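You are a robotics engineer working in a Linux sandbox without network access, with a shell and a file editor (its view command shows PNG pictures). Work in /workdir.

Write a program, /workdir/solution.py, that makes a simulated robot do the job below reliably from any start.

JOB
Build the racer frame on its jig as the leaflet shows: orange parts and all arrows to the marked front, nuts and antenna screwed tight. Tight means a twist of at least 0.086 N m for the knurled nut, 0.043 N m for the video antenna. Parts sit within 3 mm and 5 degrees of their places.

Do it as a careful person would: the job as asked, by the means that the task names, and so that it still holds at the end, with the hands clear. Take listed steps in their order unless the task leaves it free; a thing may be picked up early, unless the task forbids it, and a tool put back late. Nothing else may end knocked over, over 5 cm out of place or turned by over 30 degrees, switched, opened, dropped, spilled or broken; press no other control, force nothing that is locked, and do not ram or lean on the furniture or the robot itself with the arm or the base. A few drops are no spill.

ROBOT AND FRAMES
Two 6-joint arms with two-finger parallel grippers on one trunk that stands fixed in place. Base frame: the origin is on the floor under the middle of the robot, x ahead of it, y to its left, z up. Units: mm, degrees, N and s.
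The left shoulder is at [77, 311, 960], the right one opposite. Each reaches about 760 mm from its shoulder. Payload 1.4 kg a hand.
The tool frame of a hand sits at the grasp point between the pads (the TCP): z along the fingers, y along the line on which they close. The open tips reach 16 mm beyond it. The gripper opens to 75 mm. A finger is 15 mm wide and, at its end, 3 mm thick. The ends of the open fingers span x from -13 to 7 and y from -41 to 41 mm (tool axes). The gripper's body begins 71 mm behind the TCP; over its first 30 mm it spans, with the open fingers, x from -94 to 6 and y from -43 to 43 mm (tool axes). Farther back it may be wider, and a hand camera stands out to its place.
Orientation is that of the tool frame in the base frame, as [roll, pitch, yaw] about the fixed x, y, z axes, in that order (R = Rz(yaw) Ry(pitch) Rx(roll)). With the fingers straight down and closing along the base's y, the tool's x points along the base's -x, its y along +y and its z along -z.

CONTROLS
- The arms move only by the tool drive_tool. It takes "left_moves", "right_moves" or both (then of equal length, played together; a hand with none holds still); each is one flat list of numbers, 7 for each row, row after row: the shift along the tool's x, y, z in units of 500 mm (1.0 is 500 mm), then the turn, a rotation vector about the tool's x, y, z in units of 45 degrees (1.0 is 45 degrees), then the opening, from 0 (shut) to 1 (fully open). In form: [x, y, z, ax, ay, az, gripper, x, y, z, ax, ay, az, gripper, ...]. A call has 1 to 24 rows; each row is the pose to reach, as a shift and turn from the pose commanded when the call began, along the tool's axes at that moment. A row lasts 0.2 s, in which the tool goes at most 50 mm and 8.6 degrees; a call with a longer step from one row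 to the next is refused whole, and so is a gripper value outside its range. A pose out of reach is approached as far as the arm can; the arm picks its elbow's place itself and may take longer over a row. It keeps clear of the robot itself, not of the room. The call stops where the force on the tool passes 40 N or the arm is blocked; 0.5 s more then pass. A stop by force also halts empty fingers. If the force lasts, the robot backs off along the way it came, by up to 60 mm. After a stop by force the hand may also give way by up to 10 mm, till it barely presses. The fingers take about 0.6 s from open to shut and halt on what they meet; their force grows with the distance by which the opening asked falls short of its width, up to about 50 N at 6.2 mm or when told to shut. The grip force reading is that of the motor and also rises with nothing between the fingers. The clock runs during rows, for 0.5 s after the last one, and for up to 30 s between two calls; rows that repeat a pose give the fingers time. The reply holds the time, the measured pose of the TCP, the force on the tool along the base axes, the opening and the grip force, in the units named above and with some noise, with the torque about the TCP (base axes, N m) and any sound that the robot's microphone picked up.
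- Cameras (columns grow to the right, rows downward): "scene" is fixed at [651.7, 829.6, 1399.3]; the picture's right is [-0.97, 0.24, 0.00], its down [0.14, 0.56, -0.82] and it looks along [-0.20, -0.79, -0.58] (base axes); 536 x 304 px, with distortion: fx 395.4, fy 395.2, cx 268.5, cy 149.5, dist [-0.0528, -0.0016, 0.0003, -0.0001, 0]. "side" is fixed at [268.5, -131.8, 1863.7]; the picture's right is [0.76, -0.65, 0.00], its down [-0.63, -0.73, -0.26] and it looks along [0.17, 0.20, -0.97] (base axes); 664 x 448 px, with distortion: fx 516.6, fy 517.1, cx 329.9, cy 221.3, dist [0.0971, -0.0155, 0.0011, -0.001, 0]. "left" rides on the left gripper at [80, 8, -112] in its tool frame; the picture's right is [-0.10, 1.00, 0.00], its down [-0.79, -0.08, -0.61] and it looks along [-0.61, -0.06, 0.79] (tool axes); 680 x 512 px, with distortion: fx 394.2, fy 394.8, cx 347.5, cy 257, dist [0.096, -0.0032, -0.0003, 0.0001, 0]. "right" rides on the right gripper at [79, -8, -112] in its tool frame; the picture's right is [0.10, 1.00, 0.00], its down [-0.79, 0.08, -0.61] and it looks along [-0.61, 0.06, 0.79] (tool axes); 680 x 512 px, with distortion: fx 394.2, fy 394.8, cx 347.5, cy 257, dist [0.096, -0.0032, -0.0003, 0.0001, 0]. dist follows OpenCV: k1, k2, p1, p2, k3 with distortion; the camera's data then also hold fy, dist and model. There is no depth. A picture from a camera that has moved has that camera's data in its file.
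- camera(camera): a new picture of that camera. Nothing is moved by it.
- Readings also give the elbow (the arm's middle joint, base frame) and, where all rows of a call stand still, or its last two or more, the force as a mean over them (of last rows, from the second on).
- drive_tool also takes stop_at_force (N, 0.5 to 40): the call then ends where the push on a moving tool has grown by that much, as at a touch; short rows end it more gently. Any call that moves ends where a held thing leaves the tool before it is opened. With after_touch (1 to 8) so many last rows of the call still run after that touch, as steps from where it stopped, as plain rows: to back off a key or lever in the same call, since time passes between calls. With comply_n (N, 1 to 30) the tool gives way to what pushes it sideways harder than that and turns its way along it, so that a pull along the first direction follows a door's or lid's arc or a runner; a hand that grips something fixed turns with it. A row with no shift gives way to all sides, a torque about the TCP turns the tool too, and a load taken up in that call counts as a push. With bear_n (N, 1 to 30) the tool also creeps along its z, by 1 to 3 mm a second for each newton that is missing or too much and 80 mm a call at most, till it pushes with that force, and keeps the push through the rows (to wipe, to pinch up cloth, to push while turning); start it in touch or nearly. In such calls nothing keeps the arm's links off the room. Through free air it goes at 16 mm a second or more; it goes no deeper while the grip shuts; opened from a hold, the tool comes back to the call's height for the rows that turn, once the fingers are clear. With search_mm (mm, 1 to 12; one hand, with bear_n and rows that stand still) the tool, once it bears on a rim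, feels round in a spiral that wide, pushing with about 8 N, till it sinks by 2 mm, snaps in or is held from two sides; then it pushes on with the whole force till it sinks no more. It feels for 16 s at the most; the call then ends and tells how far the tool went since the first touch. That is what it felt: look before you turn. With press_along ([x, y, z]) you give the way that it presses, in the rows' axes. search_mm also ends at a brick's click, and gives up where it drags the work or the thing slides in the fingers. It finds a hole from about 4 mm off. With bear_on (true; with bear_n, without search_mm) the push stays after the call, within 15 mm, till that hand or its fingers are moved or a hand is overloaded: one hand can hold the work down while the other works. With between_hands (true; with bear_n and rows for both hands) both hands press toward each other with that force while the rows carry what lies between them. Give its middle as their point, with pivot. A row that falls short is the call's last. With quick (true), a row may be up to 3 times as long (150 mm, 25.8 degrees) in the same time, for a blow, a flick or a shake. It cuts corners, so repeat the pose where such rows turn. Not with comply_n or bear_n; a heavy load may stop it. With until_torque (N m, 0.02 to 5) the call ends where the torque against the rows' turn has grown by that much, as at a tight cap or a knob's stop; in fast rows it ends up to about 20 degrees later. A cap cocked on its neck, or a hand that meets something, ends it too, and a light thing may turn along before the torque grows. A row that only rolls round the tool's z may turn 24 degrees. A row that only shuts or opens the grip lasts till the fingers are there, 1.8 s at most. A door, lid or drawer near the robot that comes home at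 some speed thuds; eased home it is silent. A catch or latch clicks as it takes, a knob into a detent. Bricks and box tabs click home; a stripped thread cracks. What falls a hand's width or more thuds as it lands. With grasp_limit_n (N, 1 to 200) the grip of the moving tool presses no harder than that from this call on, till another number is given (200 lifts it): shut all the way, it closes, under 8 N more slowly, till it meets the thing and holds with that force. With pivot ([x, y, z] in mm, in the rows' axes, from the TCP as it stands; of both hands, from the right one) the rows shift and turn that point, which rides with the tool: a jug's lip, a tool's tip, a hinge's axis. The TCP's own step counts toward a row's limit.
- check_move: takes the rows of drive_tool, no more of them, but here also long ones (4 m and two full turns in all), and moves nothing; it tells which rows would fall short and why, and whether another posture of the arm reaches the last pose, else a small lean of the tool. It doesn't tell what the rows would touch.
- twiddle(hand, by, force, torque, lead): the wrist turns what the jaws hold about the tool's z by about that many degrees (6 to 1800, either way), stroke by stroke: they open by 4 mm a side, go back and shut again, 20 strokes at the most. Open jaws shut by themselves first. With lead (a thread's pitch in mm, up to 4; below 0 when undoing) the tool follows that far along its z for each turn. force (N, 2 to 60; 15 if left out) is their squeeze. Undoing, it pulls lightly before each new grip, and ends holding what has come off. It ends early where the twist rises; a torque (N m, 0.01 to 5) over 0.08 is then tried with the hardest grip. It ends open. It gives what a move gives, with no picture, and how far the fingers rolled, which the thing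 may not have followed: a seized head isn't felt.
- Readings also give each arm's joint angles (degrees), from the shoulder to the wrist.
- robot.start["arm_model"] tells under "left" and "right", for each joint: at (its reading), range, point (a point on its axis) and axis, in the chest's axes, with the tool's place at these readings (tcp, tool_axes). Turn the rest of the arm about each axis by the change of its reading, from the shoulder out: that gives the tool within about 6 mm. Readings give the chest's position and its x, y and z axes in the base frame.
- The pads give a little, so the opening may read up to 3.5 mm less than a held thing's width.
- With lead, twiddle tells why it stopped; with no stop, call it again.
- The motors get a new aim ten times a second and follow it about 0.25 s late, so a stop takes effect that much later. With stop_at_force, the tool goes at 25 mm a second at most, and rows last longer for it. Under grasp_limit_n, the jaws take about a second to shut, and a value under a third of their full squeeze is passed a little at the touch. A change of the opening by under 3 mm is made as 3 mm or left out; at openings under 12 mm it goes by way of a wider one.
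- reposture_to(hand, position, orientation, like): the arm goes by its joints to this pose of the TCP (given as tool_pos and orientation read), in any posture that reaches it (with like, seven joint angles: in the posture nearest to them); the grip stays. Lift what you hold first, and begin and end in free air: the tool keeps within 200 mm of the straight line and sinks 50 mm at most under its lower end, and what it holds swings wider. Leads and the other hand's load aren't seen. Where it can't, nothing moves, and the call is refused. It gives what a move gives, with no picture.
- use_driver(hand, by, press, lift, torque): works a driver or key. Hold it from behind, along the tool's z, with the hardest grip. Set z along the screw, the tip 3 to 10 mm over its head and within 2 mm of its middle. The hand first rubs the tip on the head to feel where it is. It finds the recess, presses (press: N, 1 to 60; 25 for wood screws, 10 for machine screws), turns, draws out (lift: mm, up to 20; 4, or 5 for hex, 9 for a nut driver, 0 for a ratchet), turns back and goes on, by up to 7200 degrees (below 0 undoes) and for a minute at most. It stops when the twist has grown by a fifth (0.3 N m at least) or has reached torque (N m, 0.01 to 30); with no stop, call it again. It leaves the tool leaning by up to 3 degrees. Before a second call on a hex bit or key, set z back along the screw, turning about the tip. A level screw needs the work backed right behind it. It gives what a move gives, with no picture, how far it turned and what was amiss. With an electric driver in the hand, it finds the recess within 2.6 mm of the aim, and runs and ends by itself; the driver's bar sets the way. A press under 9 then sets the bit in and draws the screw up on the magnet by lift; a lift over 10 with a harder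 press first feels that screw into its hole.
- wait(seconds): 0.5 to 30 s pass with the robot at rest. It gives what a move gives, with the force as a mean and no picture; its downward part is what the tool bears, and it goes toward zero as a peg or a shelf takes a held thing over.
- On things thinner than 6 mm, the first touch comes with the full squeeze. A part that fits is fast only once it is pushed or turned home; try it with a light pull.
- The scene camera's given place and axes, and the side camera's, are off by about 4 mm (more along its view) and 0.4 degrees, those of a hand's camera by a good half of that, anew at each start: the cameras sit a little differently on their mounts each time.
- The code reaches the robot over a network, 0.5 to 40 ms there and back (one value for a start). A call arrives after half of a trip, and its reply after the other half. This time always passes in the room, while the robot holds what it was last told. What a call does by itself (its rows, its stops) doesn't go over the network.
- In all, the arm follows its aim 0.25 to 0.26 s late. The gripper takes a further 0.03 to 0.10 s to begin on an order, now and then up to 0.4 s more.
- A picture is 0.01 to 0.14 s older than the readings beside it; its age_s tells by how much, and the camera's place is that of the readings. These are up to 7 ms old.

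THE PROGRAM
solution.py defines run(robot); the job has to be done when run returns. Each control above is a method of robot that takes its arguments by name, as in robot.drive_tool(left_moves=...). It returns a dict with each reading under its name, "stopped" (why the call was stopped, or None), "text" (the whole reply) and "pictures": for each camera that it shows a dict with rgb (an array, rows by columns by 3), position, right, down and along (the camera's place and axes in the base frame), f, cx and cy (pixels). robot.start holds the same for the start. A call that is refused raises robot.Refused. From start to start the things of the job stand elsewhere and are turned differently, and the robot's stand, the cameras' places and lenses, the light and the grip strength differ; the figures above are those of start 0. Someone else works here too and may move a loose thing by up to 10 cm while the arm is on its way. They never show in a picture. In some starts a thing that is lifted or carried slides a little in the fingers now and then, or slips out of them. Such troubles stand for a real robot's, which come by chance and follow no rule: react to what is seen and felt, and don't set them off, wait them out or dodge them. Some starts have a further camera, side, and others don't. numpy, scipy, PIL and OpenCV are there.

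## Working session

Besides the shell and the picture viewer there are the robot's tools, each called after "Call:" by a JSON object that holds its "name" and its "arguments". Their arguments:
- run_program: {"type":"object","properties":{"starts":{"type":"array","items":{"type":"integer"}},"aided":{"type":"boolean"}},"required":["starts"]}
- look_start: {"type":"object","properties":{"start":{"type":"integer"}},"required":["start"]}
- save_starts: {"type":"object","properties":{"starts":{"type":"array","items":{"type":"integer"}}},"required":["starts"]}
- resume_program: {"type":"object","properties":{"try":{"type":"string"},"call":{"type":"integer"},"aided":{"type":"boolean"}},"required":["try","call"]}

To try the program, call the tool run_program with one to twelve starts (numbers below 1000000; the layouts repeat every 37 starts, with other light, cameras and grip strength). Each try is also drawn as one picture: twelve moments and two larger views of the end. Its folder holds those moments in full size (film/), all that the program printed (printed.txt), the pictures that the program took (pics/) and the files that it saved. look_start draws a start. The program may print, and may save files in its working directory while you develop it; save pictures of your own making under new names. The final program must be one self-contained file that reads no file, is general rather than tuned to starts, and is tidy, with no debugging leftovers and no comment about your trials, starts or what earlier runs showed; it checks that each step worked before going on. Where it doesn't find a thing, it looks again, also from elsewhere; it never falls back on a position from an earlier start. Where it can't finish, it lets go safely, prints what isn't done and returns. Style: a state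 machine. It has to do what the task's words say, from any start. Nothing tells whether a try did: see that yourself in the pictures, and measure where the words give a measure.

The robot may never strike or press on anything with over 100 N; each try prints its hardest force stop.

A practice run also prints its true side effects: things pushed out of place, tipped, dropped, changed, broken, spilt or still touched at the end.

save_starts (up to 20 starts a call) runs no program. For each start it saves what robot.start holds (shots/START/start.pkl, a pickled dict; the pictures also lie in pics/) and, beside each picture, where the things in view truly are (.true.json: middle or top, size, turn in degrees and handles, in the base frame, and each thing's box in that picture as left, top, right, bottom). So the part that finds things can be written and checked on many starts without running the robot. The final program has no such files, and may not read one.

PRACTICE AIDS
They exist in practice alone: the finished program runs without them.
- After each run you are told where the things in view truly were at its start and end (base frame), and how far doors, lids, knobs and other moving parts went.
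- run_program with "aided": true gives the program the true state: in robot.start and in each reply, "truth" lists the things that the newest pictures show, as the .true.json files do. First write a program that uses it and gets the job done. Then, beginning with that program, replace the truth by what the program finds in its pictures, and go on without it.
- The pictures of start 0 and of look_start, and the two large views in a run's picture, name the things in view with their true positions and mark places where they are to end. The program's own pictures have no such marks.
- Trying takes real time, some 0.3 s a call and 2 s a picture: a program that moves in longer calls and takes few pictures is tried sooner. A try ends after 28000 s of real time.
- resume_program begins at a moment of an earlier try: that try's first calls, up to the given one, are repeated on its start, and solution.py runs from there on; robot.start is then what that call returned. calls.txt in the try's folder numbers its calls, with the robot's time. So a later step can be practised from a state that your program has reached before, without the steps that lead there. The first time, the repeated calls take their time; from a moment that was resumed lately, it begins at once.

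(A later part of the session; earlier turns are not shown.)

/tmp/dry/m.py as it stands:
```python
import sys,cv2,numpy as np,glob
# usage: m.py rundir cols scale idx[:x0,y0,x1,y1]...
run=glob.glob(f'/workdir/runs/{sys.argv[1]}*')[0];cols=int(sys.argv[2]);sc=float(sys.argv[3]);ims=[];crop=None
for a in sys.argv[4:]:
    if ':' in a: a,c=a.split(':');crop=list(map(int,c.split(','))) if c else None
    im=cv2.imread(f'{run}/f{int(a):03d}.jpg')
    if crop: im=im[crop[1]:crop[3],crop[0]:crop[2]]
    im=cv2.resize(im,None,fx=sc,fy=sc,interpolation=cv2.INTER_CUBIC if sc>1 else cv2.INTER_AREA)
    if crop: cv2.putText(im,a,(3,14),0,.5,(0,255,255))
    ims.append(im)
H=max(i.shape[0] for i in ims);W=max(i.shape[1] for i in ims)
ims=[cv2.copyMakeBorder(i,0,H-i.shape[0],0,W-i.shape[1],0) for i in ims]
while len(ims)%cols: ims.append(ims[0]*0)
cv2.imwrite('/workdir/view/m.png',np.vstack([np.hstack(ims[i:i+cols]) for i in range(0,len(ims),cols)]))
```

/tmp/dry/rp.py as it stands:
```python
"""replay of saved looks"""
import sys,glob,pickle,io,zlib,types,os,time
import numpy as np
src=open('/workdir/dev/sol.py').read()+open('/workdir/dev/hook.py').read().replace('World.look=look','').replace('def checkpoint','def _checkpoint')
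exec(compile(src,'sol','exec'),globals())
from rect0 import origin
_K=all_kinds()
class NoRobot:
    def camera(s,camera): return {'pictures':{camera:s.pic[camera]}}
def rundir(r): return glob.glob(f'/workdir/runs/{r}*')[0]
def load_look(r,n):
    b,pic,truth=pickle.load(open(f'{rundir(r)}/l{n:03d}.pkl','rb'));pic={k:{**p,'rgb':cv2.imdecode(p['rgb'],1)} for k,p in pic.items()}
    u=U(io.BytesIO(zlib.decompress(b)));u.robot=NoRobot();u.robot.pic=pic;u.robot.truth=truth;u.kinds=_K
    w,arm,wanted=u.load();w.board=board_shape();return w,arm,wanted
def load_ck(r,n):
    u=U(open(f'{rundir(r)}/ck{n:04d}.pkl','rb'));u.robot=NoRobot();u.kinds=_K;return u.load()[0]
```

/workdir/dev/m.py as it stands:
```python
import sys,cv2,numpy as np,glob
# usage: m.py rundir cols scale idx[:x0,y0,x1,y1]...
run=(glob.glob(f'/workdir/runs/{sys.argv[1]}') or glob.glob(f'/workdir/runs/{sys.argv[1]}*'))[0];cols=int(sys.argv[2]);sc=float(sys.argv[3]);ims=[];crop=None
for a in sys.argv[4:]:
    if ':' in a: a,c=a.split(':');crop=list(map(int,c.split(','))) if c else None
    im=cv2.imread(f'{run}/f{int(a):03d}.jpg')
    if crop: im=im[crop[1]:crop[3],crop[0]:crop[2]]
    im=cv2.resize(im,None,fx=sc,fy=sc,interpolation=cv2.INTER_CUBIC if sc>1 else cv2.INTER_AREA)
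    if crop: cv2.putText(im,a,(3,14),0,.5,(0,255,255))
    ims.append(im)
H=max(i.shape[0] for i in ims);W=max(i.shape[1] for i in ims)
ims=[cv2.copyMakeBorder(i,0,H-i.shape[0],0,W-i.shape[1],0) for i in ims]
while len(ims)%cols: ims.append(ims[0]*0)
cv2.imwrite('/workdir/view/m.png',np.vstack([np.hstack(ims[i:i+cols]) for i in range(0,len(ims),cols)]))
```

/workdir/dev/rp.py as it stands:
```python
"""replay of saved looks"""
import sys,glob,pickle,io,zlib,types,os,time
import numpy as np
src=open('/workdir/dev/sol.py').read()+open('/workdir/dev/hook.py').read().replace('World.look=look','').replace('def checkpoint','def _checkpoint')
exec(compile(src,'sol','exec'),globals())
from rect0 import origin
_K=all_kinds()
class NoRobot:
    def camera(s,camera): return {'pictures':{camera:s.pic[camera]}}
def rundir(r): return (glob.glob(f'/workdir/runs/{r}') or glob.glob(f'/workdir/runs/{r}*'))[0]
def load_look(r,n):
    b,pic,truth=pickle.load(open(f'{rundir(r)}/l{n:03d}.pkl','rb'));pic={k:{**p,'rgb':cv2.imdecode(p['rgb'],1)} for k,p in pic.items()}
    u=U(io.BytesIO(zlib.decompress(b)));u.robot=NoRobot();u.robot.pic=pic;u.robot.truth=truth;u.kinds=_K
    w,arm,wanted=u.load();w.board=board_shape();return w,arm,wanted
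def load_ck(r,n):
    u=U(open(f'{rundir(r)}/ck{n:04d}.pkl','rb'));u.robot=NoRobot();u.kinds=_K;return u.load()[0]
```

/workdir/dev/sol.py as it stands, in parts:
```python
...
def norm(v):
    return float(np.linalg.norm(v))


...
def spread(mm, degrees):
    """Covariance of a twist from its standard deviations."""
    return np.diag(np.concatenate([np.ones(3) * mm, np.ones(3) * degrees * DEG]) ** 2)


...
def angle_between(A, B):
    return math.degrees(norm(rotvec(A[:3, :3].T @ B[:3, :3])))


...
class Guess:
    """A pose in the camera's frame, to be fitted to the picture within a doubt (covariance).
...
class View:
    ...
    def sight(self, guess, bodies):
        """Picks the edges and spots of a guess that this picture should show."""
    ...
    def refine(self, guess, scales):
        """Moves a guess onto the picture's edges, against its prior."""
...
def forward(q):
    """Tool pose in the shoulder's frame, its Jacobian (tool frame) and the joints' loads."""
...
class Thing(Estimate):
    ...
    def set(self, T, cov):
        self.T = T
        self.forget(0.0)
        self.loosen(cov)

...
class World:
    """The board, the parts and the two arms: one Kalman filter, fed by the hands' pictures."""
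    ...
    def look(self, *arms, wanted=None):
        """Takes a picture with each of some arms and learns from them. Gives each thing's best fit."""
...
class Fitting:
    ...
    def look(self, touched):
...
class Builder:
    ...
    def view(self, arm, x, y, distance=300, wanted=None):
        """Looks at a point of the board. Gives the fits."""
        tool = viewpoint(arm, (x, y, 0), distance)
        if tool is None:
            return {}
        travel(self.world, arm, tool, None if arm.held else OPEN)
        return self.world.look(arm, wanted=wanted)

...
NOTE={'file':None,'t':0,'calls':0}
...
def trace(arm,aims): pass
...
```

```bash
cd /workdir; python3 dev/m.py 026_start54 2 1 182 184; sed -n 1,200p src/20_models.py | grep -n -A16 "def clamp_shape\|def top_shape\|def plate"; cat > dev/t60.py <<'EOF'
from rp import *
NOTE['print']=0
def mistaken(view, kind, guess, bodies):
    if not kind.rival or len(guess.edges) < 25: return False
    fits = [Guess(k.shape, guess.T, spread(0.5, 0.5)) for k in (kind, kind.rival)]
    for fit in fits:
        view.sight(fit, bodies); view.refine(fit, (1.2, 0.8))
    print('  ',kind.name,[(round(f.share,2),round(f.tint,2),len(f.edges)) for f in fits])
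    return fits[1].quality > fits[0].quality + 0.02
World.mistaken=staticmethod(mistaken)
for n in map(int,sys.argv[2:]):
    w,arms,wanted=load_look(sys.argv[1],n);print(n);w.look(*arms,wanted=wanted)
EOF
cd dev; python3 t60.py 026_start54 182 183 184 185;  python3 t60.py 026_start66 $(grep -A2 "gone top" ../runs/026_start66/log.txt | grep film | head -3 | awk '{print $4}')
```

```text
84:def clamp_shape():
85-    s = waisted_plate()
86-    for corner in CORNERS:
87-        s.line(circle(1.89, 12, corner * INNER), 2)
88-    return s
89-
90-
91:def top_shape():
92-    s = waisted_plate()
93-    s.prism(rounded(quartered([(33.79, 10.5, 2), (15.13, 14.56, 0)])), 2, 3.71)
94-    return s
95-
96-
97-def circuit_board(half, colour, grommet):
98-    s = Shape(1.2)
99-    s.prism(oblong(-half, half, -half, half, 2.56), 3.85, 3.89, colour)
100-    for corner in CORNERS:
101-        s.lathe([(2.46, 0), (3.37, 7.23)], grommet, corner * INNER, 12)
102-        s.line(circle(1.76, 12, corner * INNER), 7.55)
103-    return s
104-
105-
106-def speed_shape():
107-    s = circuit_board(19.93, GREEN, PURPLE)
182
   top plate [(0.84, 0.5, 503), (0.8, 0.7, 389)]
   top plate [(0.84, 0.59, 503), (0.8, 0.73, 389)]
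   top plate [(0.84, 0.5, 503), (0.8, 0.68, 389)]
183
   top plate [(0.85, 0.51, 501), (0.81, 0.69, 387)]
   top plate [(0.85, 0.51, 501), (0.81, 0.68, 387)]
   top plate [(0.85, 0.51, 501), (0.81, 0.69, 387)]
184
   top plate [(0.85, 0.58, 517), (0.76, 0.72, 391)]
   top plate [(0.85, 0.51, 517), (0.75, 0.7, 391)]
185
   top plate [(0.86, 0.57, 505), (0.81, 0.72, 391)]
176
   top plate [(0.71, 1.0, 460), (0.73, 1.0, 346)]
   top plate [(0.7, 1.0, 459), (0.73, 1.0, 345)]
   top plate [(0.7, 1.0, 459), (0.73, 1.0, 345)]
179
   top plate [(0.68, 1.0, 456), (0.72, 1.0, 342)]
   top plate [(0.68, 1.0, 456), (0.72, 1.0, 342)]
   top plate [(0.68, 1.0, 456), (0.73, 1.0, 342)]
182
   top plate [(0.7, 1.0, 460), (0.73, 1.0, 346)]
   top plate [(0.7, 1.0, 460), (0.73, 1.0, 346)]
   top plate [(0.7, 1.0, 460), (0.72, 1.0, 346)]
```

View /workdir/view/m.png

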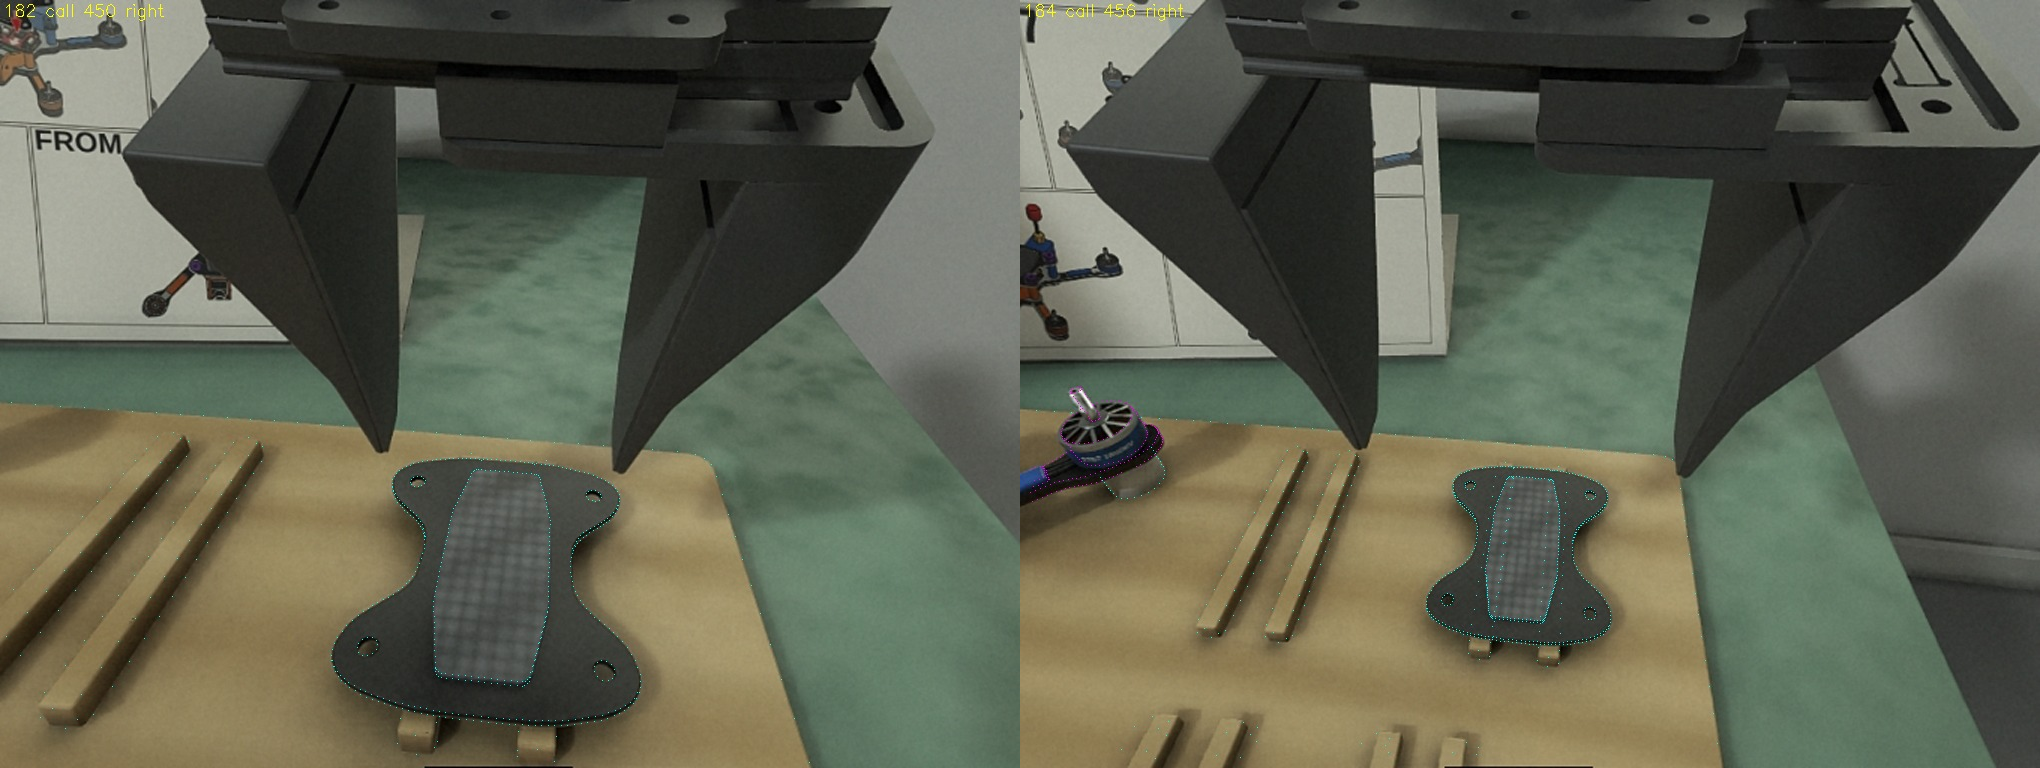

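```bash
cd /workdir; sed -n 1130,1345p runs/026_start58/log.txt | grep "gauge\|film\|TROUBLE\|PLAN\|SEATED\|first turn\|REPLY\|gripped\|engaged\|jumped" | cut -c1-130 | sed 's/  */ /g; s/frame \[.*//' | head -90
```

```text
[580 697] PLAN knurled nut cost 1.3 left G[ 1.6 2.8 17.7] held > y-30t24 seat rel 4.3
[586 709] film 231
[586 709] film 232
[586 709] gauge 9.50 [-3.6 -2.12 14.71] worst 4.18 
[593 715] film 233
[593 715] film 234
[593 715] gauge 9.50 [0.22 1.09 1.08] worst 1.11 
[593 715] gauge 9.50 [0.22 1.09 1.08] worst 1.11 
[600 721] film 235
[600 721] film 236
[600 721] gauge 9.50 [0.04 1.2 1.84] worst 1.20 
[600 721] gauge 9.50 [0.04 1.2 1.84] worst 1.20 
[604 723] film 237
[604 723] film 238
[604 723] gauge 9.50 [0.46 0.32 3.44] worst 0.56 
[604 723] gauge 9.50 [0.46 0.32 3.44] worst 0.56 
[607 725] film 239
[607 725] film 240
[607 725] gauge 9.50 [-0.3 -0.35 -1.55] worst 0.46 
[607 725] gauge 9.50 [-0.3 -0.35 -1.55] worst 0.46 
[610 727] film 241
[610 727] film 242
[610 727] gauge 9.50 [ 0.48 -1.04 -1.68] worst 1.15 
[610 727] gauge 9.50 [ 0.48 -1.04 -1.68] worst 1.15 
[611 732] first turn -100
[615 737] jumped knurled nut 0.49 0.83 [-4.14 5.85 -1.44 -7.97 25.05 1.22]
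[615 737] film 243
[618 746] film 244
[623 759] film 245
[623 759] SEATED knurled nut [-4.01 6.61 1.98 -1.92 21.08 -0.99] 
[623 759] TROUBLE the knurled nut does not sit on its pins
[625 761] film 246
[625 761] PLAN knurled nut cost 4.6 left G[-2.3 0. 20.3] y46t10 open 22 > y-30t24 seat rel 4.3
[630 780] jumped knurled nut 0.52 0.73 [ 2.93 -0.79 -2.33 13.25 -12.76 6.69]
[630 780] film 247
[632 783] film 248
[639 790] film 249
[646 798] gripped knurled nut 16.50 for 15
[648 800] film 250
[648 800] PLAN knurled nut cost 12.3 left G[-0.6 0.7 12. ] held > y-46t27 @0,130
[649 808] REPLY drive_tool left hand out of reach, approached as far as the arm can: row 1 (row 1: joint 4 at its end (1 is at t
[649 808] TROUBLE the hand was stopped on its way
[651 809] jumped knurled nut 0.47 0.83 [ 3.19 -1.05 -1.91 17.85 -25.03 5.84]
[651 809] film 251
[651 809] PLAN knurled nut cost 23.3 left G[ 2.5 4.7 12.6] held > y-18t26 @0,130
[654 823] film 252
[661 830] jumped knurled nut 0.24 0.90 [ -7.36 -7.04 3.23 -10.22 -15.03 0.7 ]
[661 830] film 253
[661 830] PLAN knurled nut cost 1.9 left G[-1.7 0. 18.8] y0t35 open 28 > y-30t18 seat rel 4.3
[663 834] film 254
[665 836] film 255
[668 839] film 256
[669 842] gripped knurled nut 9.60 for 15
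[670 843] TROUBLE the knurled nut is not rightly between the fingers
[672 845] film 257
[672 845] PLAN knurled nut cost 2.2 left G[-1.7 0. 18.8] y-30t38 open 28 > y-30t18 seat rel 4.3
[674 848] jumped knurled nut 0.48 0.88 [-3.72 -2.06 -1.98 -3.11 11.66 0.84]
[674 848] film 258
[675 849] PLAN knurled nut cost 2.4 left G[-0.9 0. 20.3] y-47t37 open 28 > y-30t18 seat rel 4.3
[677 851] film 259
[679 853] film 260
[680 855] PLAN knurled nut cost 1.9 left G[-1.7 0. 18.8] y-55t36 open 28 > y-30t18 seat rel 4.3
[682 858] film 261
[684 860] film 262
[686 862] film 263
[687 864] gripped knurled nut 15.90 for 15
[689 865] film 264
[689 865] PLAN knurled nut cost 1.5 left G[ 0.2 1.8 19.5] held > y-30t15 seat rel 4.3
[694 875] film 265
[694 875] film 266
[694 875] gauge 9.50 [ 0.68 0.13 15.03] worst 0.69 
```

```bash
cd /workdir; cat dev/m.py | head -20; python3 dev/m.py 026_start58 4 1.3 239:330,400,700,720 241:330,400,700,720 242:300,250,670,570 243:330,400,700,720 258:330,400,700,720 263:330,400,700,720 264:330,400,700,720 265:330,400,700,720
```

```text
import sys,cv2,numpy as np,glob
# usage: m.py rundir cols scale idx[:x0,y0,x1,y1]...
run=(glob.glob(f'/workdir/runs/{sys.argv[1]}') or glob.glob(f'/workdir/runs/{sys.argv[1]}*'))[0];cols=int(sys.argv[2]);sc=float(sys.argv[3]);ims=[];crop=None
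for a in sys.argv[4:]:
    if ':' in a: a,c=a.split(':');crop=list(map(int,c.split(','))) if c else None
    im=cv2.imread(f'{run}/f{int(a):03d}.jpg')
    if crop: im=im[crop[1]:crop[3],crop[0]:crop[2]]
    im=cv2.resize(im,None,fx=sc,fy=sc,interpolation=cv2.INTER_CUBIC if sc>1 else cv2.INTER_AREA)
    if crop: cv2.putText(im,a,(3,14),0,.5,(0,255,255))
    ims.append(im)
H=max(i.shape[0] for i in ims);W=max(i.shape[1] for i in ims)
ims=[cv2.copyMakeBorder(i,0,H-i.shape[0],0,W-i.shape[1],0) for i in ims]
while len(ims)%cols: ims.append(ims[0]*0)
cv2.imwrite('/workdir/view/m.png',np.vstack([np.hstack(ims[i:i+cols]) for i in range(0,len(ims),cols)]))
```

View /workdir/view/m.png

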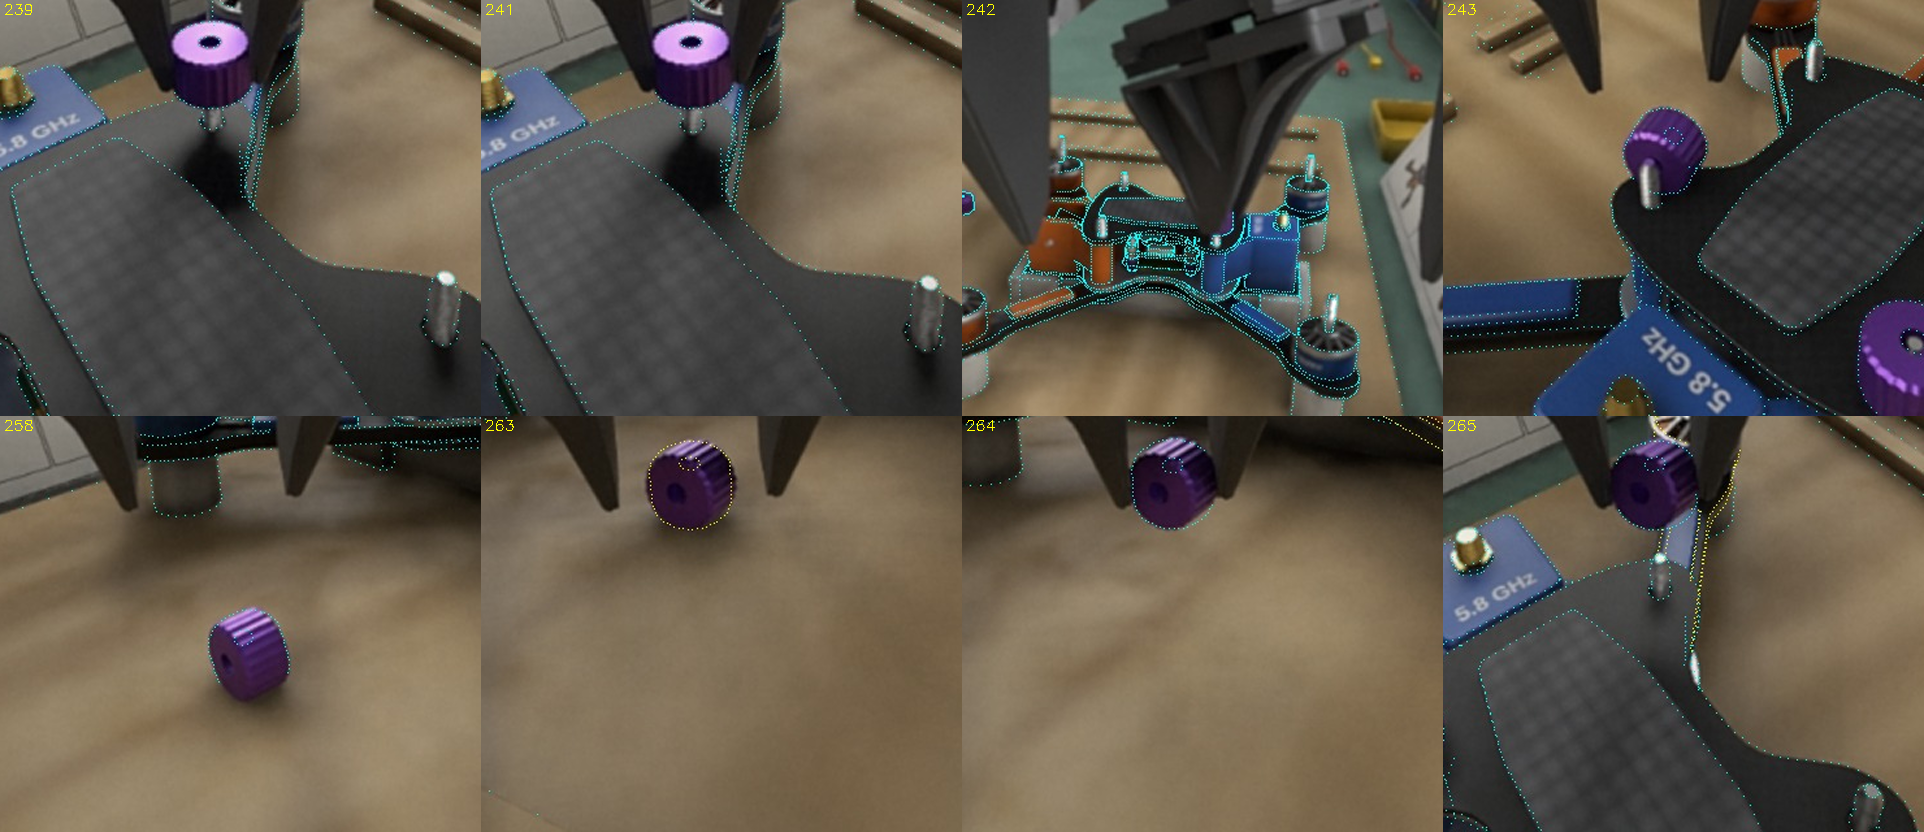

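```bash
cd /workdir; cat runs/026_start*/log.txt | grep "REPLY.*left the tool" | sed 's/.*row \([0-9]*\).*/\1/' | sort -n | uniq -c | tr '\n' ';'; echo; cat runs/026_start*/log.txt | grep TROUBLE | cut -d' ' -f4- | sort | uniq -c; cat runs/026_start*/log.txt | grep "REPLY.*out of reach" | cut -d' ' -f4- | sed 's/[0-9]\+/N/g' | cut -c1-200| sort | uniq -c | sort -rn | head; grep -h "REPLY" runs/026_start*/log.txt | grep -v "left the tool\|out of reach\|torque grew" | cut -d' ' -f4- | sed 's/[0-9.]\+/N/g' | cut -c1-200 | sort | uniq -c | sort -rn | head; grep -A14 "def nut_shape\|def antenna_shape" src/20_models.py; grep -A22 "def lathe" src/10_geom.py
```

```text
     13 2;     30 3;     24 4;     14 5;     23 6;     16 7;      7 8;      5 9;      1 10;      2 11;      6 12;      6 14;      2 18;
      1 the fingers lost the knurled nut
      2 the hand was stopped on its way
      8 the knurled nut does not go onto its pins
      3 the knurled nut does not sit on its pins
    148 the knurled nut does not turn
      1 the knurled nut is not rightly between the fingers
      2 the knurled nut is out of reach of its pins in this grasp
      1 the orange motor arm does not go onto its pins
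      1  REPLY drive_tool left hand out of reach, approached as far as the arm can: row N (row N: joint N at its end (N is at the shoulder); short by N.N mm and N.N degrees)
      2  REPLY check_move left hand would fall short: row N, N, N, N, N (row N: joint N at its end (N is at the shoulder); short by N mm and N degrees; another posture of the arm reaches the last pose)
      1  REPLY check_move right hand would fall short: row N, N, N (row N: joint N at its end (N is at the shoulder); short by N mm and N degrees; another posture of the arm reaches the last pose)
def nut_shape():
    s = Shape(1)
    r, rim, bevel, top = 7.58, 6.82, 0.93, 10.07
    s.lathe([(rim, 0), (r, bevel), (r, top - bevel), (rim, top)], PURPLE)
    s.line(circle(1.96, 12), top)
    return s


def motor_shape(colour):
    """A motor arm along +x, with the motor's axis at the origin."""
    s = Shape(1.5)
    outline = softened(mirrored([(16.4, 4.88), (6.94, 12.24), (-11.81, 11.4), (-22.11, 6.02), (-35.35, 6.18), (-92.41, 6.26), (-97.59, 5.46), (-99.29, 2.17)]))
    s.prism(outline, 0, 5, convex=False)
    s.slab(oblong(-101, -10, -6, 6), 0, 5)
    s.slab(circle(13, 12), 0, 5)
--
def antenna_shape():
    s = Shape(1.2)
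    foot, neck, stem, cap = 10.07, 33.94, 2.38, 8.28
    s.prism(circle(6.92, 6), 0, foot, GOLD)
    s.lathe([(stem, foot), (stem, neck)], GREY, n=12)
    s.lathe([(2.68, neck), (cap, 39.55), (cap, 51.06), (6.78, 54.03)], RED)
    return s
    def lathe(self, profile, colour=None, at=(0, 0), n=24, **more):
        self.loft([level(circle(r, n, at), z) for r, z in profile], colour, **more)

    def line(self, outline, z, T=np.eye(4), step=None):
        """A closed line on a face that looks along z: a print, a hole's rim."""
        a = apply(T, level(outline, z))
        normal = a * 0 + T[:3, 2]
        self._sample(a, np.roll(a, -1, 0), normal, normal, np.zeros(len(a)), step)

    def add(self, other, T):
        """Takes in another shape, placed at T."""
        self.edges = np.vstack([self.edges, move_edges(other.edges, T)])
        self.spots = np.vstack([self.spots, move_spots(other.spots, T)])
        for solid in other.solids:
            self.lump(apply(T, solid.points))

    def cloud(self, solids=None, step=2.5):
        """Points all over the solids' faces, about that far apart."""
        points = []
        for solid in solids or self.solids:
            for corners in solid.points[ConvexHull(solid.points).simplices]:
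                lengths = np.linalg.norm(corners - np.roll(corners, 1, 0), axis=1)
                a, b, c = np.roll(corners, 1 - int(lengths.argmin()), 0)
```

```bash
cd /workdir; python3 - <<'EOF'
import json,numpy as np,re
np.set_printoptions(precision=1,suppress=True,linewidth=200)
def show(run,a,b):
    print(run)
    for l in open(f'runs/026_start{run}/trace.txt'):
        c,h,aims,rd,F,T,t,held=json.loads(l)
        if a<=c<=b and len(aims)>5:
            A=np.degrees(aims);r=np.degrees(rd)
            print(c,h[0],len(A)-1,'from',A[0].round(0),'mid',A[len(A)//2].round(0),'to',A[-1].round(0),'err',r-A[-1],'F',np.array(F))
show(42,628,643);show(43,690,720);show(68,640,665)
EOF
sed -n 1183,1207p runs/026_start42/log.txt | grep "off\|stroke\|REPLY" | cut -c1-170 | sed 's/  */ /g'
```

```text
42
630 r 10 from [ 36.  68.  39.  56. -45. -57.] mid [25. 46. 87.  4.  8. 12.] to [17. 65. 45. 51. 44. 64.] err [ 0.1  0.7 -2.4  1.  -0.3 -0.1] F [0.8 0.1 0.5]
632 r 5 from [17. 65. 45. 51. 44. 64.] mid [17. 66. 47. 50. 44. 64.] to [17. 66. 48. 49. 44. 64.] err [ 0.1 -0.1 -1.3  0.7  0.1  0.3] F [-0.4 -0.4  1. ]
634 r 10 from [17. 67. 47. 49. 44. 64.] mid [25. 48. 88.  1.  8. 11.] to [ 36.  69.  41.  54. -44. -58.] err [-0.   1.2 -0.7  3.   0.3  0.5] F [-1.3 -1.6  0.3]
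635 r 9 from [ 36.  69.  41.  54. -44. -58.] mid [27. 48. 89.  1. -1.  3.] to [17. 67. 48. 49. 44. 64.] err [ 0.3  0.2 -0.5  0.8 -0.3 -0.2] F [-0.2 -0.2  0.3]
639 r 10 from [17. 67. 46. 51. 44. 64.] mid [24. 48. 88.  2.  8. 11.] to [ 36.  69.  41.  54. -44. -58.] err [-0.2  1.3 -0.6  2.6  1.   0.7] F [ 2.7  2.3 -1.2]
640 r 9 from [ 36.  69.  41.  54. -44. -58.] mid [26. 47. 88.  1. -0.  3.] to [17. 67. 46. 51. 44. 64.] err [ 0.1  1.  -1.5  1.7 -0.2 -0.1] F [-1.  -0.7  0. ]
643 r 10 from [17. 67. 47. 49. 44. 64.] mid [24. 48. 88.  1.  8. 11.] to [ 36.  69.  41.  53. -44. -58.] err [-16.1 -17.3  35.7 -41.5  73.6  92.4] F [1.3 1.  1.3]
43
701 r 15 from [ 21.  48.  74.  38.  -9. -23.] mid [ 21.  25. 109.  20.   4.   3.] to [ 21.  22. 126.   5.   9.  13.] err [-0.1 -0.5  0.2  0.1 -0.2  0.1] F [ 0.2 -0.1 -0.4]
703 r 6 from [ 21.  22. 126.   5.   9.  13.] mid [ 21.  25. 127.   2.   9.  13.] to [ 21.  27. 127.  -1.   9.  13.] err [-0.1 -0.4  0.2 -0.  -0.3  0. ] F [-0.2  0.   1.1]
707 r 5 from [ 21.  29. 128.  -3.   9.  13.] mid [ 21.  29. 128.  -3.   9.  13.] to [ 21.  29. 128.  -3.   9.  13.] err [-0.1 -0.3  0.   0.4 -0.   0.3] F [ 0.4 -0.2  0.9]
711 r 20 from [ 21.  25. 127.   2.   9.  13.] mid [20. 30. 97. 29. 13. 21.] to [18. 55. 59. 45. 20. 35.] err [ 0.1 -0.5  0.2 -0.1 -0.2 -0.3] F [-0.6  0.6 -0.1]
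68
653 r 24 from [ 44.  62.  51.  34. -30. -36.] mid [ 44.  52.  36.  59. -30. -36.] to [ 16.  35.  59.  65. -19. -10.] err [ 0.   1.2 -1.5  0.5 -0.1  0.1] F [1.2 0.3 0.5]
654 r 19 from [ 16.  35.  59.  65. -19. -10.] mid [-14.  18.  83.  71.  -9.  17.] to [-34.   7.  99.  75.  -2.  35.] err [ 0.2  0.5 -0.6  0.4 -0.2 -0.1] F [ 0.8 -0.3 -0.4]
655 l 24 from [  2.  36.  74.  65. -30. -78.] mid [-15.  36.  83.  56.  -6. -15.] to [-37.  37.  97.  43.  25.  66.] err [ 0.1  0.  -0.3 -0.2 -0.1 -0.3] F [ 1.2 -1.4 -0.3]
658 l 6 from [-38.  37.  98.  41.  28.  73.] mid [-39.  39.  99.  38.  28.  73.] to [-39.  40. 100.  36.  28.  73.] err [ 0.2 -0.1 -0.4  0.2 -0.1 -0.3] F [-0.3  0.1  0.1]
663 l 5 from [-39.  42. 101.  34.  28.  73.] mid [-39.  42. 101.  34.  28.  73.] to [-39.  42. 101.  34.  28.  73.] err [ 0.2  0.1 -0.1 -0.2  0.1 -0.1] F [-0.3  0.   0.3]
[628 685] off [-0.49 -1.14 -0.62] [ 0.06 -0.24 -0.04] worst 1.24 trim [-1.66 -0.11 -2.4 -0.04 -0.14 0.04] F [-2.6 -2.9 0.3]
[632 691] off [-0.41 1.13 3.45] [ 0.28 -0.43 0.37] worst 1.20 trim [-3.34 -0.9 -3.7 0.03 0.38 0.07] F [-0.4 -0.4 1. ]
[633 692] off [-0.35 0.68 -0.39] [ 0.2 -0.49 0.09] worst 0.76 trim [-3.04 -1.65 -6.09 -0.14 0.64 -0.14] F [ 0.7 -0.2 0.6]
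[634 694] off [-13.45 -8.89 -17.32] [-2.25 3.89 0.17] worst 16.12 trim [-3.04 -1.65 -6.09 -0.14 0.64 -0.14] F [-1.3 -1.6 0.3]
[634 694] stroke open 13.70 3.00 T [0.05 0.01 0.04] F [-1.3 -1.6 0.3] 
[635 697] off [-5.4 -0.27 -6.64] [-0.58 1.16 -0.1 ] worst 5.41 trim [-3.04 -1.65 -6.09 -0.14 0.64 -0.14] F [-0.2 -0.2 0.3]
[636 698] off [ 0.05 1.88 -1.39] [ 0.22 -0.27 -0.09] worst 1.88 trim [-0.48 -1.58 -2.82 0.15 0.07 -0.1 ] F [3.9 1.1 0.2]
[637 699] off [ 0.8 -0.48 -1.85] [ 0.22 -0.34 -0.26] worst 0.93 trim [-0.49 -2.87 -1.83 0.02 0.23 -0.04] F [0.7 0.5 0.8]
[638 700] off [ 0.78 -1.18 -0.15] [-0.02 -0.28 0.29] worst 1.41 trim [-0.99 -2.51 -0.52 -0.11 0.44 0.11] F [ 0.8 -0.2 0.2]
[639 703] off [-10.37 -8.63 -13.07] [-1.59 3.89 0.66] worst 13.49 trim [-0.99 -2.51 -0.52 -0.11 0.44 0.11] F [ 2.7 2.3 -1.2]
[639 703] stroke open 14.40 11.50 T [-0.06 0.04 -0.03] F [ 2.7 2.3 -1.2] 
[640 705] off [-3.83 -2.51 -3.83] [-0.59 1.57 0.13] worst 4.58 trim [-0.99 -2.51 -0.52 -0.11 0.44 0.11] F [-1. -0.7 0. ]
[641 706] off [1.77 0.08 3.32] [ 0.08 -0.62 0.13] worst 1.77 trim [ 0.73 -1.32 1.34 0.18 -0.33 0.05] F [1.6 0.5 0.3]
[642 707] off [ 0.28 -0.14 0.45] [-0.01 -0.41 0.15] worst 0.31 trim [-0.45 -1.37 -0.98 0.13 0.04 -0.03] F [0.5 0.4 0.1]
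[643 708] REPLY drive_tool stopped in row 4 (right hand): the held thing left the tool; the commanded pose is now the measured one
```

```bash
cd /workdir/dev; cat > an_j.py <<'EOF'
import json,glob,sys
from sol import *
np.set_printoptions(precision=2,suppress=True,linewidth=200)
D=[]
for d in sorted(glob.glob('/workdir/runs/026_start*')):
    bad=set(int(l[1:].split()[0]) for l in open(d+'/log.txt') if 'stopped' in l or 'stroke open' in l or 'tighten' in l)
    for l in open(d+'/trace.txt'):
        c,h,aims,rd,F,T,t,held=json.loads(l)
        if c in bad or len(aims)<4 or len(aims)>24: continue
        A=np.degrees(aims);e=np.degrees(rd)-A[-1]
        if np.abs(e).max()>5: continue
        v=np.diff(A,axis=0)[::-1];v=np.vstack([v,np.zeros((8,6))])
        D.append((d[-2:]+h[0],A[-1],e,v[:8],forward(np.array(aims[-1]))[2],np.abs(v[0]).max()==0,np.abs(v).max()))
print(len(D))
for hold in (True,False):
  for j in range(6):
    S=[x for x in D if x[5]==hold and x[1][2]>55]
    k=int(hold)
    X=np.array([[1,x[4][j],np.tanh(x[3][k:k+3,j].sum()/0.5),*x[3][k:k+5,j]] for x in S]);y=np.array([x[2][j] for x in S])
    w=np.linalg.lstsq(X,y,rcond=None)[0];print('hold',hold,'j',j+1,len(S),w.round(3),'sd',y.std().round(2),(y-X@w).std().round(2))
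EOF
python3 an_j.py
```

```text
3207
hold True j 1 1625 [ 0.01  0.   -0.17  0.07 -0.08  0.02  0.04 -0.02] sd 0.16 0.14
hold True j 2 1625 [ 0.09 -0.01 -0.23 -0.12  0.09 -0.08  0.04 -0.01] sd 0.32 0.25
hold True j 3 1625 [ 0.12 -0.03 -0.04 -0.28  0.17 -0.09  0.03  0.01] sd 0.37 0.36
hold True j 4 1625 [-0.01  0.13 -0.07 -0.07  0.02 -0.01  0.02 -0.02] sd 0.36 0.34
hold True j 5 1625 [ 0.01  0.13 -0.2  -0.05  0.04 -0.03  0.04 -0.03] sd 0.23 0.2
hold True j 6 1625 [ 0.01 -2.81 -0.19  0.   -0.03  0.03  0.02 -0.02] sd 0.23 0.21
hold False j 1 482 [ 0.01  0.   -0.07 -0.07  0.26 -0.11 -0.01  0.07] sd 0.11 0.11
hold False j 2 482 [-0.64  0.05 -0.5   0.53 -0.25 -0.04  0.08 -0.03] sd 0.24 0.19
hold False j 3 482 [ 0.65 -0.13 -0.26 -0.89  0.71  0.   -0.41  0.28] sd 0.39 0.35
hold False j 4 482 [-0.05  0.02  0.11 -0.23  0.08 -0.1   0.07 -0.07] sd 0.32 0.31
hold False j 5 482 [-0.01  0.07  0.    0.09 -0.04 -0.32  0.27  0.01] sd 0.15 0.14
hold False j 6 482 [ 0.01 -3.79 -0.35  1.27 -1.22  0.51  0.2  -0.28] sd 0.19 0.17
```

```bash
cd /workdir/dev; cat > an_j2.py <<'EOF'
import json,glob,sys
from sol import *
np.set_printoptions(precision=1,suppress=True,linewidth=200)
D=[]
for d in sorted(glob.glob('/workdir/runs/026_start*')):
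    log=open(d+'/log.txt').read().split('\n')
    bad=set(int(l[1:].split()[0]) for l in log if 'stopped' in l)
    first=min([int(l[1:].split()[0]) for l in log if 'NOTE sweep' in l] or [1e9]);pt=None
    for l in open(d+'/trace.txt'):
        c,h,aims,rd,F,T,t,held=json.loads(l);dt=t-pt if pt else 0;pt=t
        if c in bad or c<first or len(aims)<5 or held: continue
        A=np.degrees(aims);v=np.diff(A,axis=0)
        Ts=[forward(np.array(a))[0] for a in aims]
        if max(norm(T[:3,3]-Ts[0][:3,3]) for T in Ts)>45 or angle_between(Ts[0],Ts[-1])<50: continue
        e=forward(np.array(rd))[0][:3,3]-Ts[-1][:3,3]
        D.append((np.abs(v[:,1:4]).max(),np.abs(np.diff(v[:,1:4],axis=0)).max(),np.abs(v[:,4:]).max(),min(A[:,2]),norm(e),dt-0.2*len(v),d[-2:]))
X=np.array([x[:6] for x in D]);print(len(X))
for a,b in ((0,3),(3,5),(5,7),(7,9),(9,12),(12,15),(15,18),(18,22),(22,40)):
    S=X[(X[:,0]>=a)&(X[:,0]<b)]
    if len(S): print(a,b,len(S),'err med/90/max',np.percentile(S[:,4],[50,90,100]),'acc',S[:,1].mean().round(1),'wrist',S[:,2].mean().round(1),'q3min',S[:,3].mean().round(),'extra t',np.percentile(S[:,5],[10,50,90]))
for s in sorted(set(x[6] for x in D)):
    S=np.array([x[:6] for x in D if x[6]==s and x[0]>12])
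    if len(S): print(s,len(S),np.percentile(S[:,4],[50,90,100]),S[:,0].mean().round(1),S[:,1].mean().round(1),S[:,3].mean().round(1))
EOF
python3 an_j2.py
```

```text
869
0 3 105 err med/90/max [2.3 4.6 9.1] acc 1.3 wrist 10.0 q3min 45.0 extra t [0.7 1.8 2.9]
3 5 156 err med/90/max [ 2.   3.2 23.3] acc 1.8 wrist 17.8 q3min 52.0 extra t [0.7 0.9 1.6]
5 7 82 err med/90/max [2.5 3.7 6.5] acc 3.3 wrist 17.5 q3min 48.0 extra t [0.7 0.9 1.6]
7 9 15 err med/90/max [1.9 3.1 5.6] acc 4.9 wrist 17.3 q3min 38.0 extra t [0.7 0.9 1.7]
9 12 20 err med/90/max [2.6 3.4 3.5] acc 6.3 wrist 18.0 q3min 37.0 extra t [0.7 0.8 2.3]
12 15 41 err med/90/max [ 4.9  7.7 17.7] acc 9.3 wrist 16.9 q3min 39.0 extra t [0.7 0.9 1.4]
15 18 224 err med/90/max [ 4.4 13.  19. ] acc 11.1 wrist 17.5 q3min 41.0 extra t [0.7 0.8 1.2]
18 22 217 err med/90/max [ 4.2 18.7 35.5] acc 12.9 wrist 18.8 q3min 39.0 extra t [0.7 0.8 1.1]
22 40 9 err med/90/max [ 3.2 10.8 32.8] acc 13.4 wrist 22.7 q3min 40.0 extra t [0.7 0.7 0.8]
37 62 [ 3.4 15.2 21.4] 19.1 14.1 39.1
40 72 [ 4.  23.  32.8] 17.7 12.5 38.7
42 60 [10.3 16.2 19. ] 16.6 11.0 42.5
43 67 [3.7 6.4 9.9] 17.7 11.0 39.6
47 144 [ 4.4  6.4 10.8] 16.8 11.3 40.8
68 86 [ 3.9  8.  35.5] 18.0 11.6 39.2
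```

```bash
cd /workdir; cat dev/x_nut2.py; ls runs | tr '\n' ' ' | sed 's/_start/:/g' | cut -c1-900
```

```text
def run(robot):
    def tr(tag,r,pic=True):
        t=[t for t in robot.camera(camera='left')['truth'] if t['name'] in('knurled nut','top plate') and t['centre'][2]>790] if pic else []
        ex=[l for l in r['text'].split('\n') if l and not l.startswith(('left_','right_','chest','left joints allow','right joints allow','truth'))]
        print(tag,[(x['centre'][2],x['yaw']) for x in t],'F',r['left_force'],'T',r['left_torque'],r['left_gripper_width'],r['left_gripper_force'],'j6',r['left_joint angles'][6],ex,flush=True)
    row=lambda a,w,z=0:[0,0,z/500,0,0,a/45,w/75]
    r=robot.start;print(r['left_joint angles'])
    for i in range(9):
        m=row(0,24)+sum([row(-a,24) for a in np.linspace(0,160,8)[1:]],[])+row(-160,13.5)+sum([row(-a,13.5,.3) for a in np.linspace(160,0,9)[1:]],[])
        r=robot.drive_tool(left_moves=m);tr(i,r)
    for f in (4,6,8,11,14,18,24,32,45):
        for k in range(2):
            r=robot.drive_tool(left_moves=row(0,24)+row(-15,24)+row(-30,24))
            r=robot.drive_tool(left_moves=row(0,0)*4+[v for a in (5,10,15,20,25,30) for v in row(a,0)],grasp_limit_n=f)
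            tr(f,r)
    robot.drive_tool(left_moves=row(0,24)*2)
003:3 004:21 005:21 006:21 007:16 007:24 007:27 007:34 008:2 009:0 009:1 010:0 010:21 011:0 012:0 012:10 012:16 012:21 013:0 013:1 014:0 014:10 014:16 014:21 015:16 016:21 017:0 018:21 019:21 020:21 021:21 022:21 023:21 024:0 024:10 024:11 024:16 024:2 024:3 024:31 024:34 025:0 025:10 025:11 025:20 025:7 025:9 026:37 026:38 026:40 026:42 026:43 026:47 026:53 026:54 026:58 026:66 026:68 026:71 
```

```bash
cd /workdir; cat dev/x_nut.py; for r in 018 019 020 021 022 023; do echo == $r; head -c 1500 runs/${r}_start21/printed.txt | cut -c1-140 | head -3; done; grep -l "^45" runs/02[0-3]_start21/printed.txt | tail -1 | xargs cut -c1-135
```

```text
def tr(w,tag,name):
    ts=[t for t in w.robot.truth or [] if t['name'] in(name,'top plate','orange motor arm','blue motor arm') and t['centre'][2]>775]
    note('NOTE',tag,' '.join(f"{t['name'][:3]} {t['centre'] if t['name']==name else ''} y{t['yaw']:.0f} t{t['tilt']}" for t in ts))
def prepare(builder,state):
    w=builder.world
    w.slab=Shape();w.slab.slab(oblong(-140, SLAB_FRONT + 5, -740, 740), SLAB_BOTTOM, SLAB_TOP + 5)
    for a in w.arms: a.take(w.robot.start)
    for key,seat in (('nut',shift(28,-28,53)),STEPS[-1]):
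        k=w.kinds[key];thing=min([t for t in w.things if t.kind is k and t.lying and t.goal is None],key=lambda t:t.T[1,3]);builder.thing=thing
        for n in range(12):
            builder.move=m=plan(w,thing,w.frame.T@seat);tell_plan(builder)
            try:
                if thing.lying:
                    if reach_for(w,thing,m): grip(w,m.arm,thing,k.widths[m.grasp])
                elif m.station.seat: break
                else: set_down(w,thing,m)
            except Trouble as e: note('TROUBLE',e);builder.recover()
            tr(w,'carry',k.name)
        arm=m.arm;seat=inv(w.frame.T)@m.place
        f=Fitting(w,thing,seat);f.run(m.detail);tr(w,'in',k.name)
        start_thread(w,arm,w.frame.T@seat);let_go(w,arm,thing.width+9,w.frame.T@raised(seat,m.detail));thing.goal=pose(seat[:3,3])
        w.look(arm,wanted=thing);tr(w,'let go',k.name);rise(arm,22)
        if key=='nut':
            _h=Kind.holds;Kind.holds=lambda s,*a:_h(s,*a) if a[-1][0]>=48 else []
        s=Screwing(w,thing)
        if key=='nut': Kind.holds=_h
        s.approach();tot=0;at=0
        while at<3 and tot<3200:
            for _ in range(2): s.stroke(6);tot+=s.first-s.last
            s.look();tr(w,tot,k.name);at+=s.height()<.3
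        for sq in (4,6,9,12,16,22,30,45):
            s.stroke(sq);s.look();tr(w,f'sq{sq}',k.name)
        rise(s.arm,30)
    raise KeyboardInterrupt
== 018
halted
steps left 5
== 019
halted
steps left 5
== 020
seat [([410.0, 53.0, 801.0], -128.0)] [-0.02, -0.01, 0.01] 22.8 0.0 ['t: 672.2', 'fingers rolled: 12.0', 'strokes: 2', 'stopped: the twist a
0.07 [([410.0, 53.0, 801.0], 112.0)] [0.01, -0.01, 0.02] 22.4 0.1 ['t: 680.6', 'fingers rolled: 120.0', 'strokes: 2']
0.1 [([410.0, 53.0, 801.0], -21.0)] [0.0, 0.02, 0.01] 22.4 0.1 ['t: 705.2', 'fingers rolled: 120.0', 'strokes: 3']
== 021
seat [([410.0, 53.0, 800.0], 67.0)] [0.01, 0.03, -0.01] 74.8 0.0 ['t: 729.0', 'fingers rolled: 540.0', 'strokes: 4']
seat [([410.0, 53.0, 799.0], 70.0)] [0.04, 0.01, 0.0] 74.4 0.2 ['t: 796.2', 'fingers rolled: 360.0', 'strokes: 3']
(2, 2.8) [([410.0, 53.0, 799.0], 68.0)] [-0.03, -0.02, 0.0] 13.6 5.1 ['t: 803.7']
== 022
[39.5, 41.7, 0.0, 86.3, 53.8, 87.0, -96.7]
0 [(794.0, -90.0), (801.0, 85.0)] F [0.1, 0.1, 1.8] T [0.01, 0.05, 0.0] 14.4 6.2 j6 -96.9 ['t: 656.6']
1 [(794.0, -90.0), (801.0, -70.0)] F [1.5, -0.9, 0.6] T [-0.03, 0.03, 0.05] 13.6 2.7 j6 -96.8 ['t: 661.4']
== 023
", line 2480, in run
    if 'prepare' in globals(): state=prepare(builder,state) or state
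                                     ~~~~~~~^^^^^^^^^^^^^^^
[39.5, 41.7, 0.0, 86.3, 53.8, 87.0, -96.7]
0 [(794.0, -90.0), (801.0, 85.0)] F [0.1, 0.1, 1.8] T [0.01, 0.05, 0.0] 14.4 6.2 j6 -96.9 ['t: 656.6']
1 [(794.0, -90.0), (801.0, -70.0)] F [1.5, -0.9, 0.6] T [-0.03, 0.03, 0.05] 13.6 2.7 j6 -96.8 ['t: 661.4']
2 [(794.0, -90.0), (800.0, 138.0)] F [-0.7, 1.6, 1.6] T [0.01, -0.04, 0.02] 14.4 7.8 j6 -96.5 ['t: 666.2']
3 [(794.0, -90.0), (800.0, 19.0)] F [0.9, -1.1, 2.1] T [-0.02, 0.01, 0.02] 13.6 4.7 j6 -96.7 ['t: 671.1']
4 [(794.0, -90.0), (800.0, -139.0)] F [2.2, -1.2, 1.0] T [0.01, 0.05, 0.01] 14.4 11.3 j6 -96.6 ['t: 676.2']
5 [(794.0, -90.0), (800.0, 153.0)] F [0.2, -0.9, 0.2] T [0.11, -0.09, -0.02] 13.2 51.5 j6 -11.5 ['t: 680.4', 'stopped in row 13 (left h
6 [(794.0, -90.0), (800.0, 167.0)] F [2.2, 0.4, 0.1] T [-0.01, 0.02, -0.01] 24.0 0.0 j6 117.7 ['t: 682.7', 'left hand out of reach, app
7 [(794.0, -90.0), (800.0, 167.0)] F [0.4, 0.2, 0.2] T [-0.03, 0.01, 0.0] 24.0 0.1 j6 117.6 ['t: 683.7', 'left hand out of reach, appro
8 [(794.0, -90.0), (800.0, 167.0)] F [0.7, -0.8, -0.2] T [0.01, -0.01, -0.01] 24.0 0.0 j6 117.6 ['t: 684.7', 'left hand out of reach, a
4 [(794.0, -90.0), (800.0, 136.0)] F [0.3, -0.8, 0.0] T [0.03, 0.02, 0.01] 14.4 6.3 j6 87.4 ['t: 689.0']
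4 [(794.0, -90.0), (800.0, 141.0)] F [2.4, -0.2, -0.5] T [-0.02, -0.01, 0.02] 0.0 20.2 j6 87.1 ['t: 693.7', 'stopped in row 10 (left ha
6 [(794.0, -90.0), (800.0, 141.0)] F [-0.7, 1.5, 0.1] T [0.0, 0.01, 0.02] 0.0 6.9 j6 87.2 ['t: 698.9']
6 [(794.0, -90.0), (800.0, 131.0)] F [-1.4, 0.9, 1.1] T [0.06, 0.01, 0.02] 0.0 8.7 j6 87.3 ['t: 704.0']
8 [(794.0, -90.0), (800.0, 126.0)] F [-1.7, 0.9, 0.4] T [-0.01, 0.0, 0.01] 0.0 8.5 j6 87.0 ['t: 709.2']
8 [(794.0, -90.0), (800.0, 123.0)] F [-0.6, -0.2, 0.1] T [0.01, 0.01, 0.03] 0.0 8.0 j6 87.3 ['t: 714.4']
11 [(794.0, -90.0), (799.0, 111.0)] F [-0.9, 0.9, 0.2] T [0.0, -0.06, 0.02] 0.0 41.9 j6 87.3 ['t: 719.8']
11 [(794.0, -90.0), (800.0, 112.0)] F [-0.8, 1.3, 0.0] T [0.0, 0.02, 0.04] 0.4 0.3 j6 87.3 ['t: 724.7']
14 [(794.0, -90.0), (799.0, 96.0)] F [-1.2, 0.9, 0.3] T [0.03, 0.0, 0.01] 0.0 41.7 j6 87.4 ['t: 730.0']
14 [(794.0, -90.0), (799.0, 85.0)] F [-1.4, -0.1, 0.4] T [-0.02, 0.0, 0.01] 0.4 0.0 j6 87.0 ['t: 735.1']
18 [(794.0, -90.0), (799.0, 80.0)] F [-1.0, 2.0, 0.3] T [0.02, 0.03, 0.0] 0.0 0.1 j6 87.4 ['t: 740.0']
18 [(794.0, -90.0), (799.0, 79.0)] F [0.9, 0.5, -0.1] T [0.03, 0.01, 0.04] 0.4 0.1 j6 87.2 ['t: 745.1']
24 [(794.0, -90.0), (799.0, 80.0)] F [-0.6, 1.2, 0.7] T [0.02, 0.03, -0.01] 0.0 38.9 j6 87.4 ['t: 750.0']
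24 [(794.0, -90.0), (799.0, 80.0)] F [0.0, 0.0, -0.4] T [0.02, -0.01, 0.02] 0.0 41.4 j6 87.6 ['t: 754.9']
32 [(794.0, -90.0), (799.0, 80.0)] F [-1.5, 1.2, -0.5] T [0.01, -0.01, 0.0] 0.0 5.1 j6 86.9 ['t: 759.5']
32 [(794.0, -90.0), (799.0, 79.0)] F [-1.8, 0.7, 0.9] T [0.01, -0.04, 0.01] 0.0 0.1 j6 87.3 ['t: 764.2']
45 [(794.0, -90.0), (799.0, 79.0)] F [1.3, 0.3, 0.2] T [0.09, 0.05, 0.02] 0.0 33.9 j6 87.1 ['t: 768.5']
45 [(794.0, -90.0), (799.0, 79.0)] F [-0.8, 0.4, 0.6] T [-0.02, -0.06, 0.02] 0.0 41.7 j6 87.2 ['t: 772.8']
```

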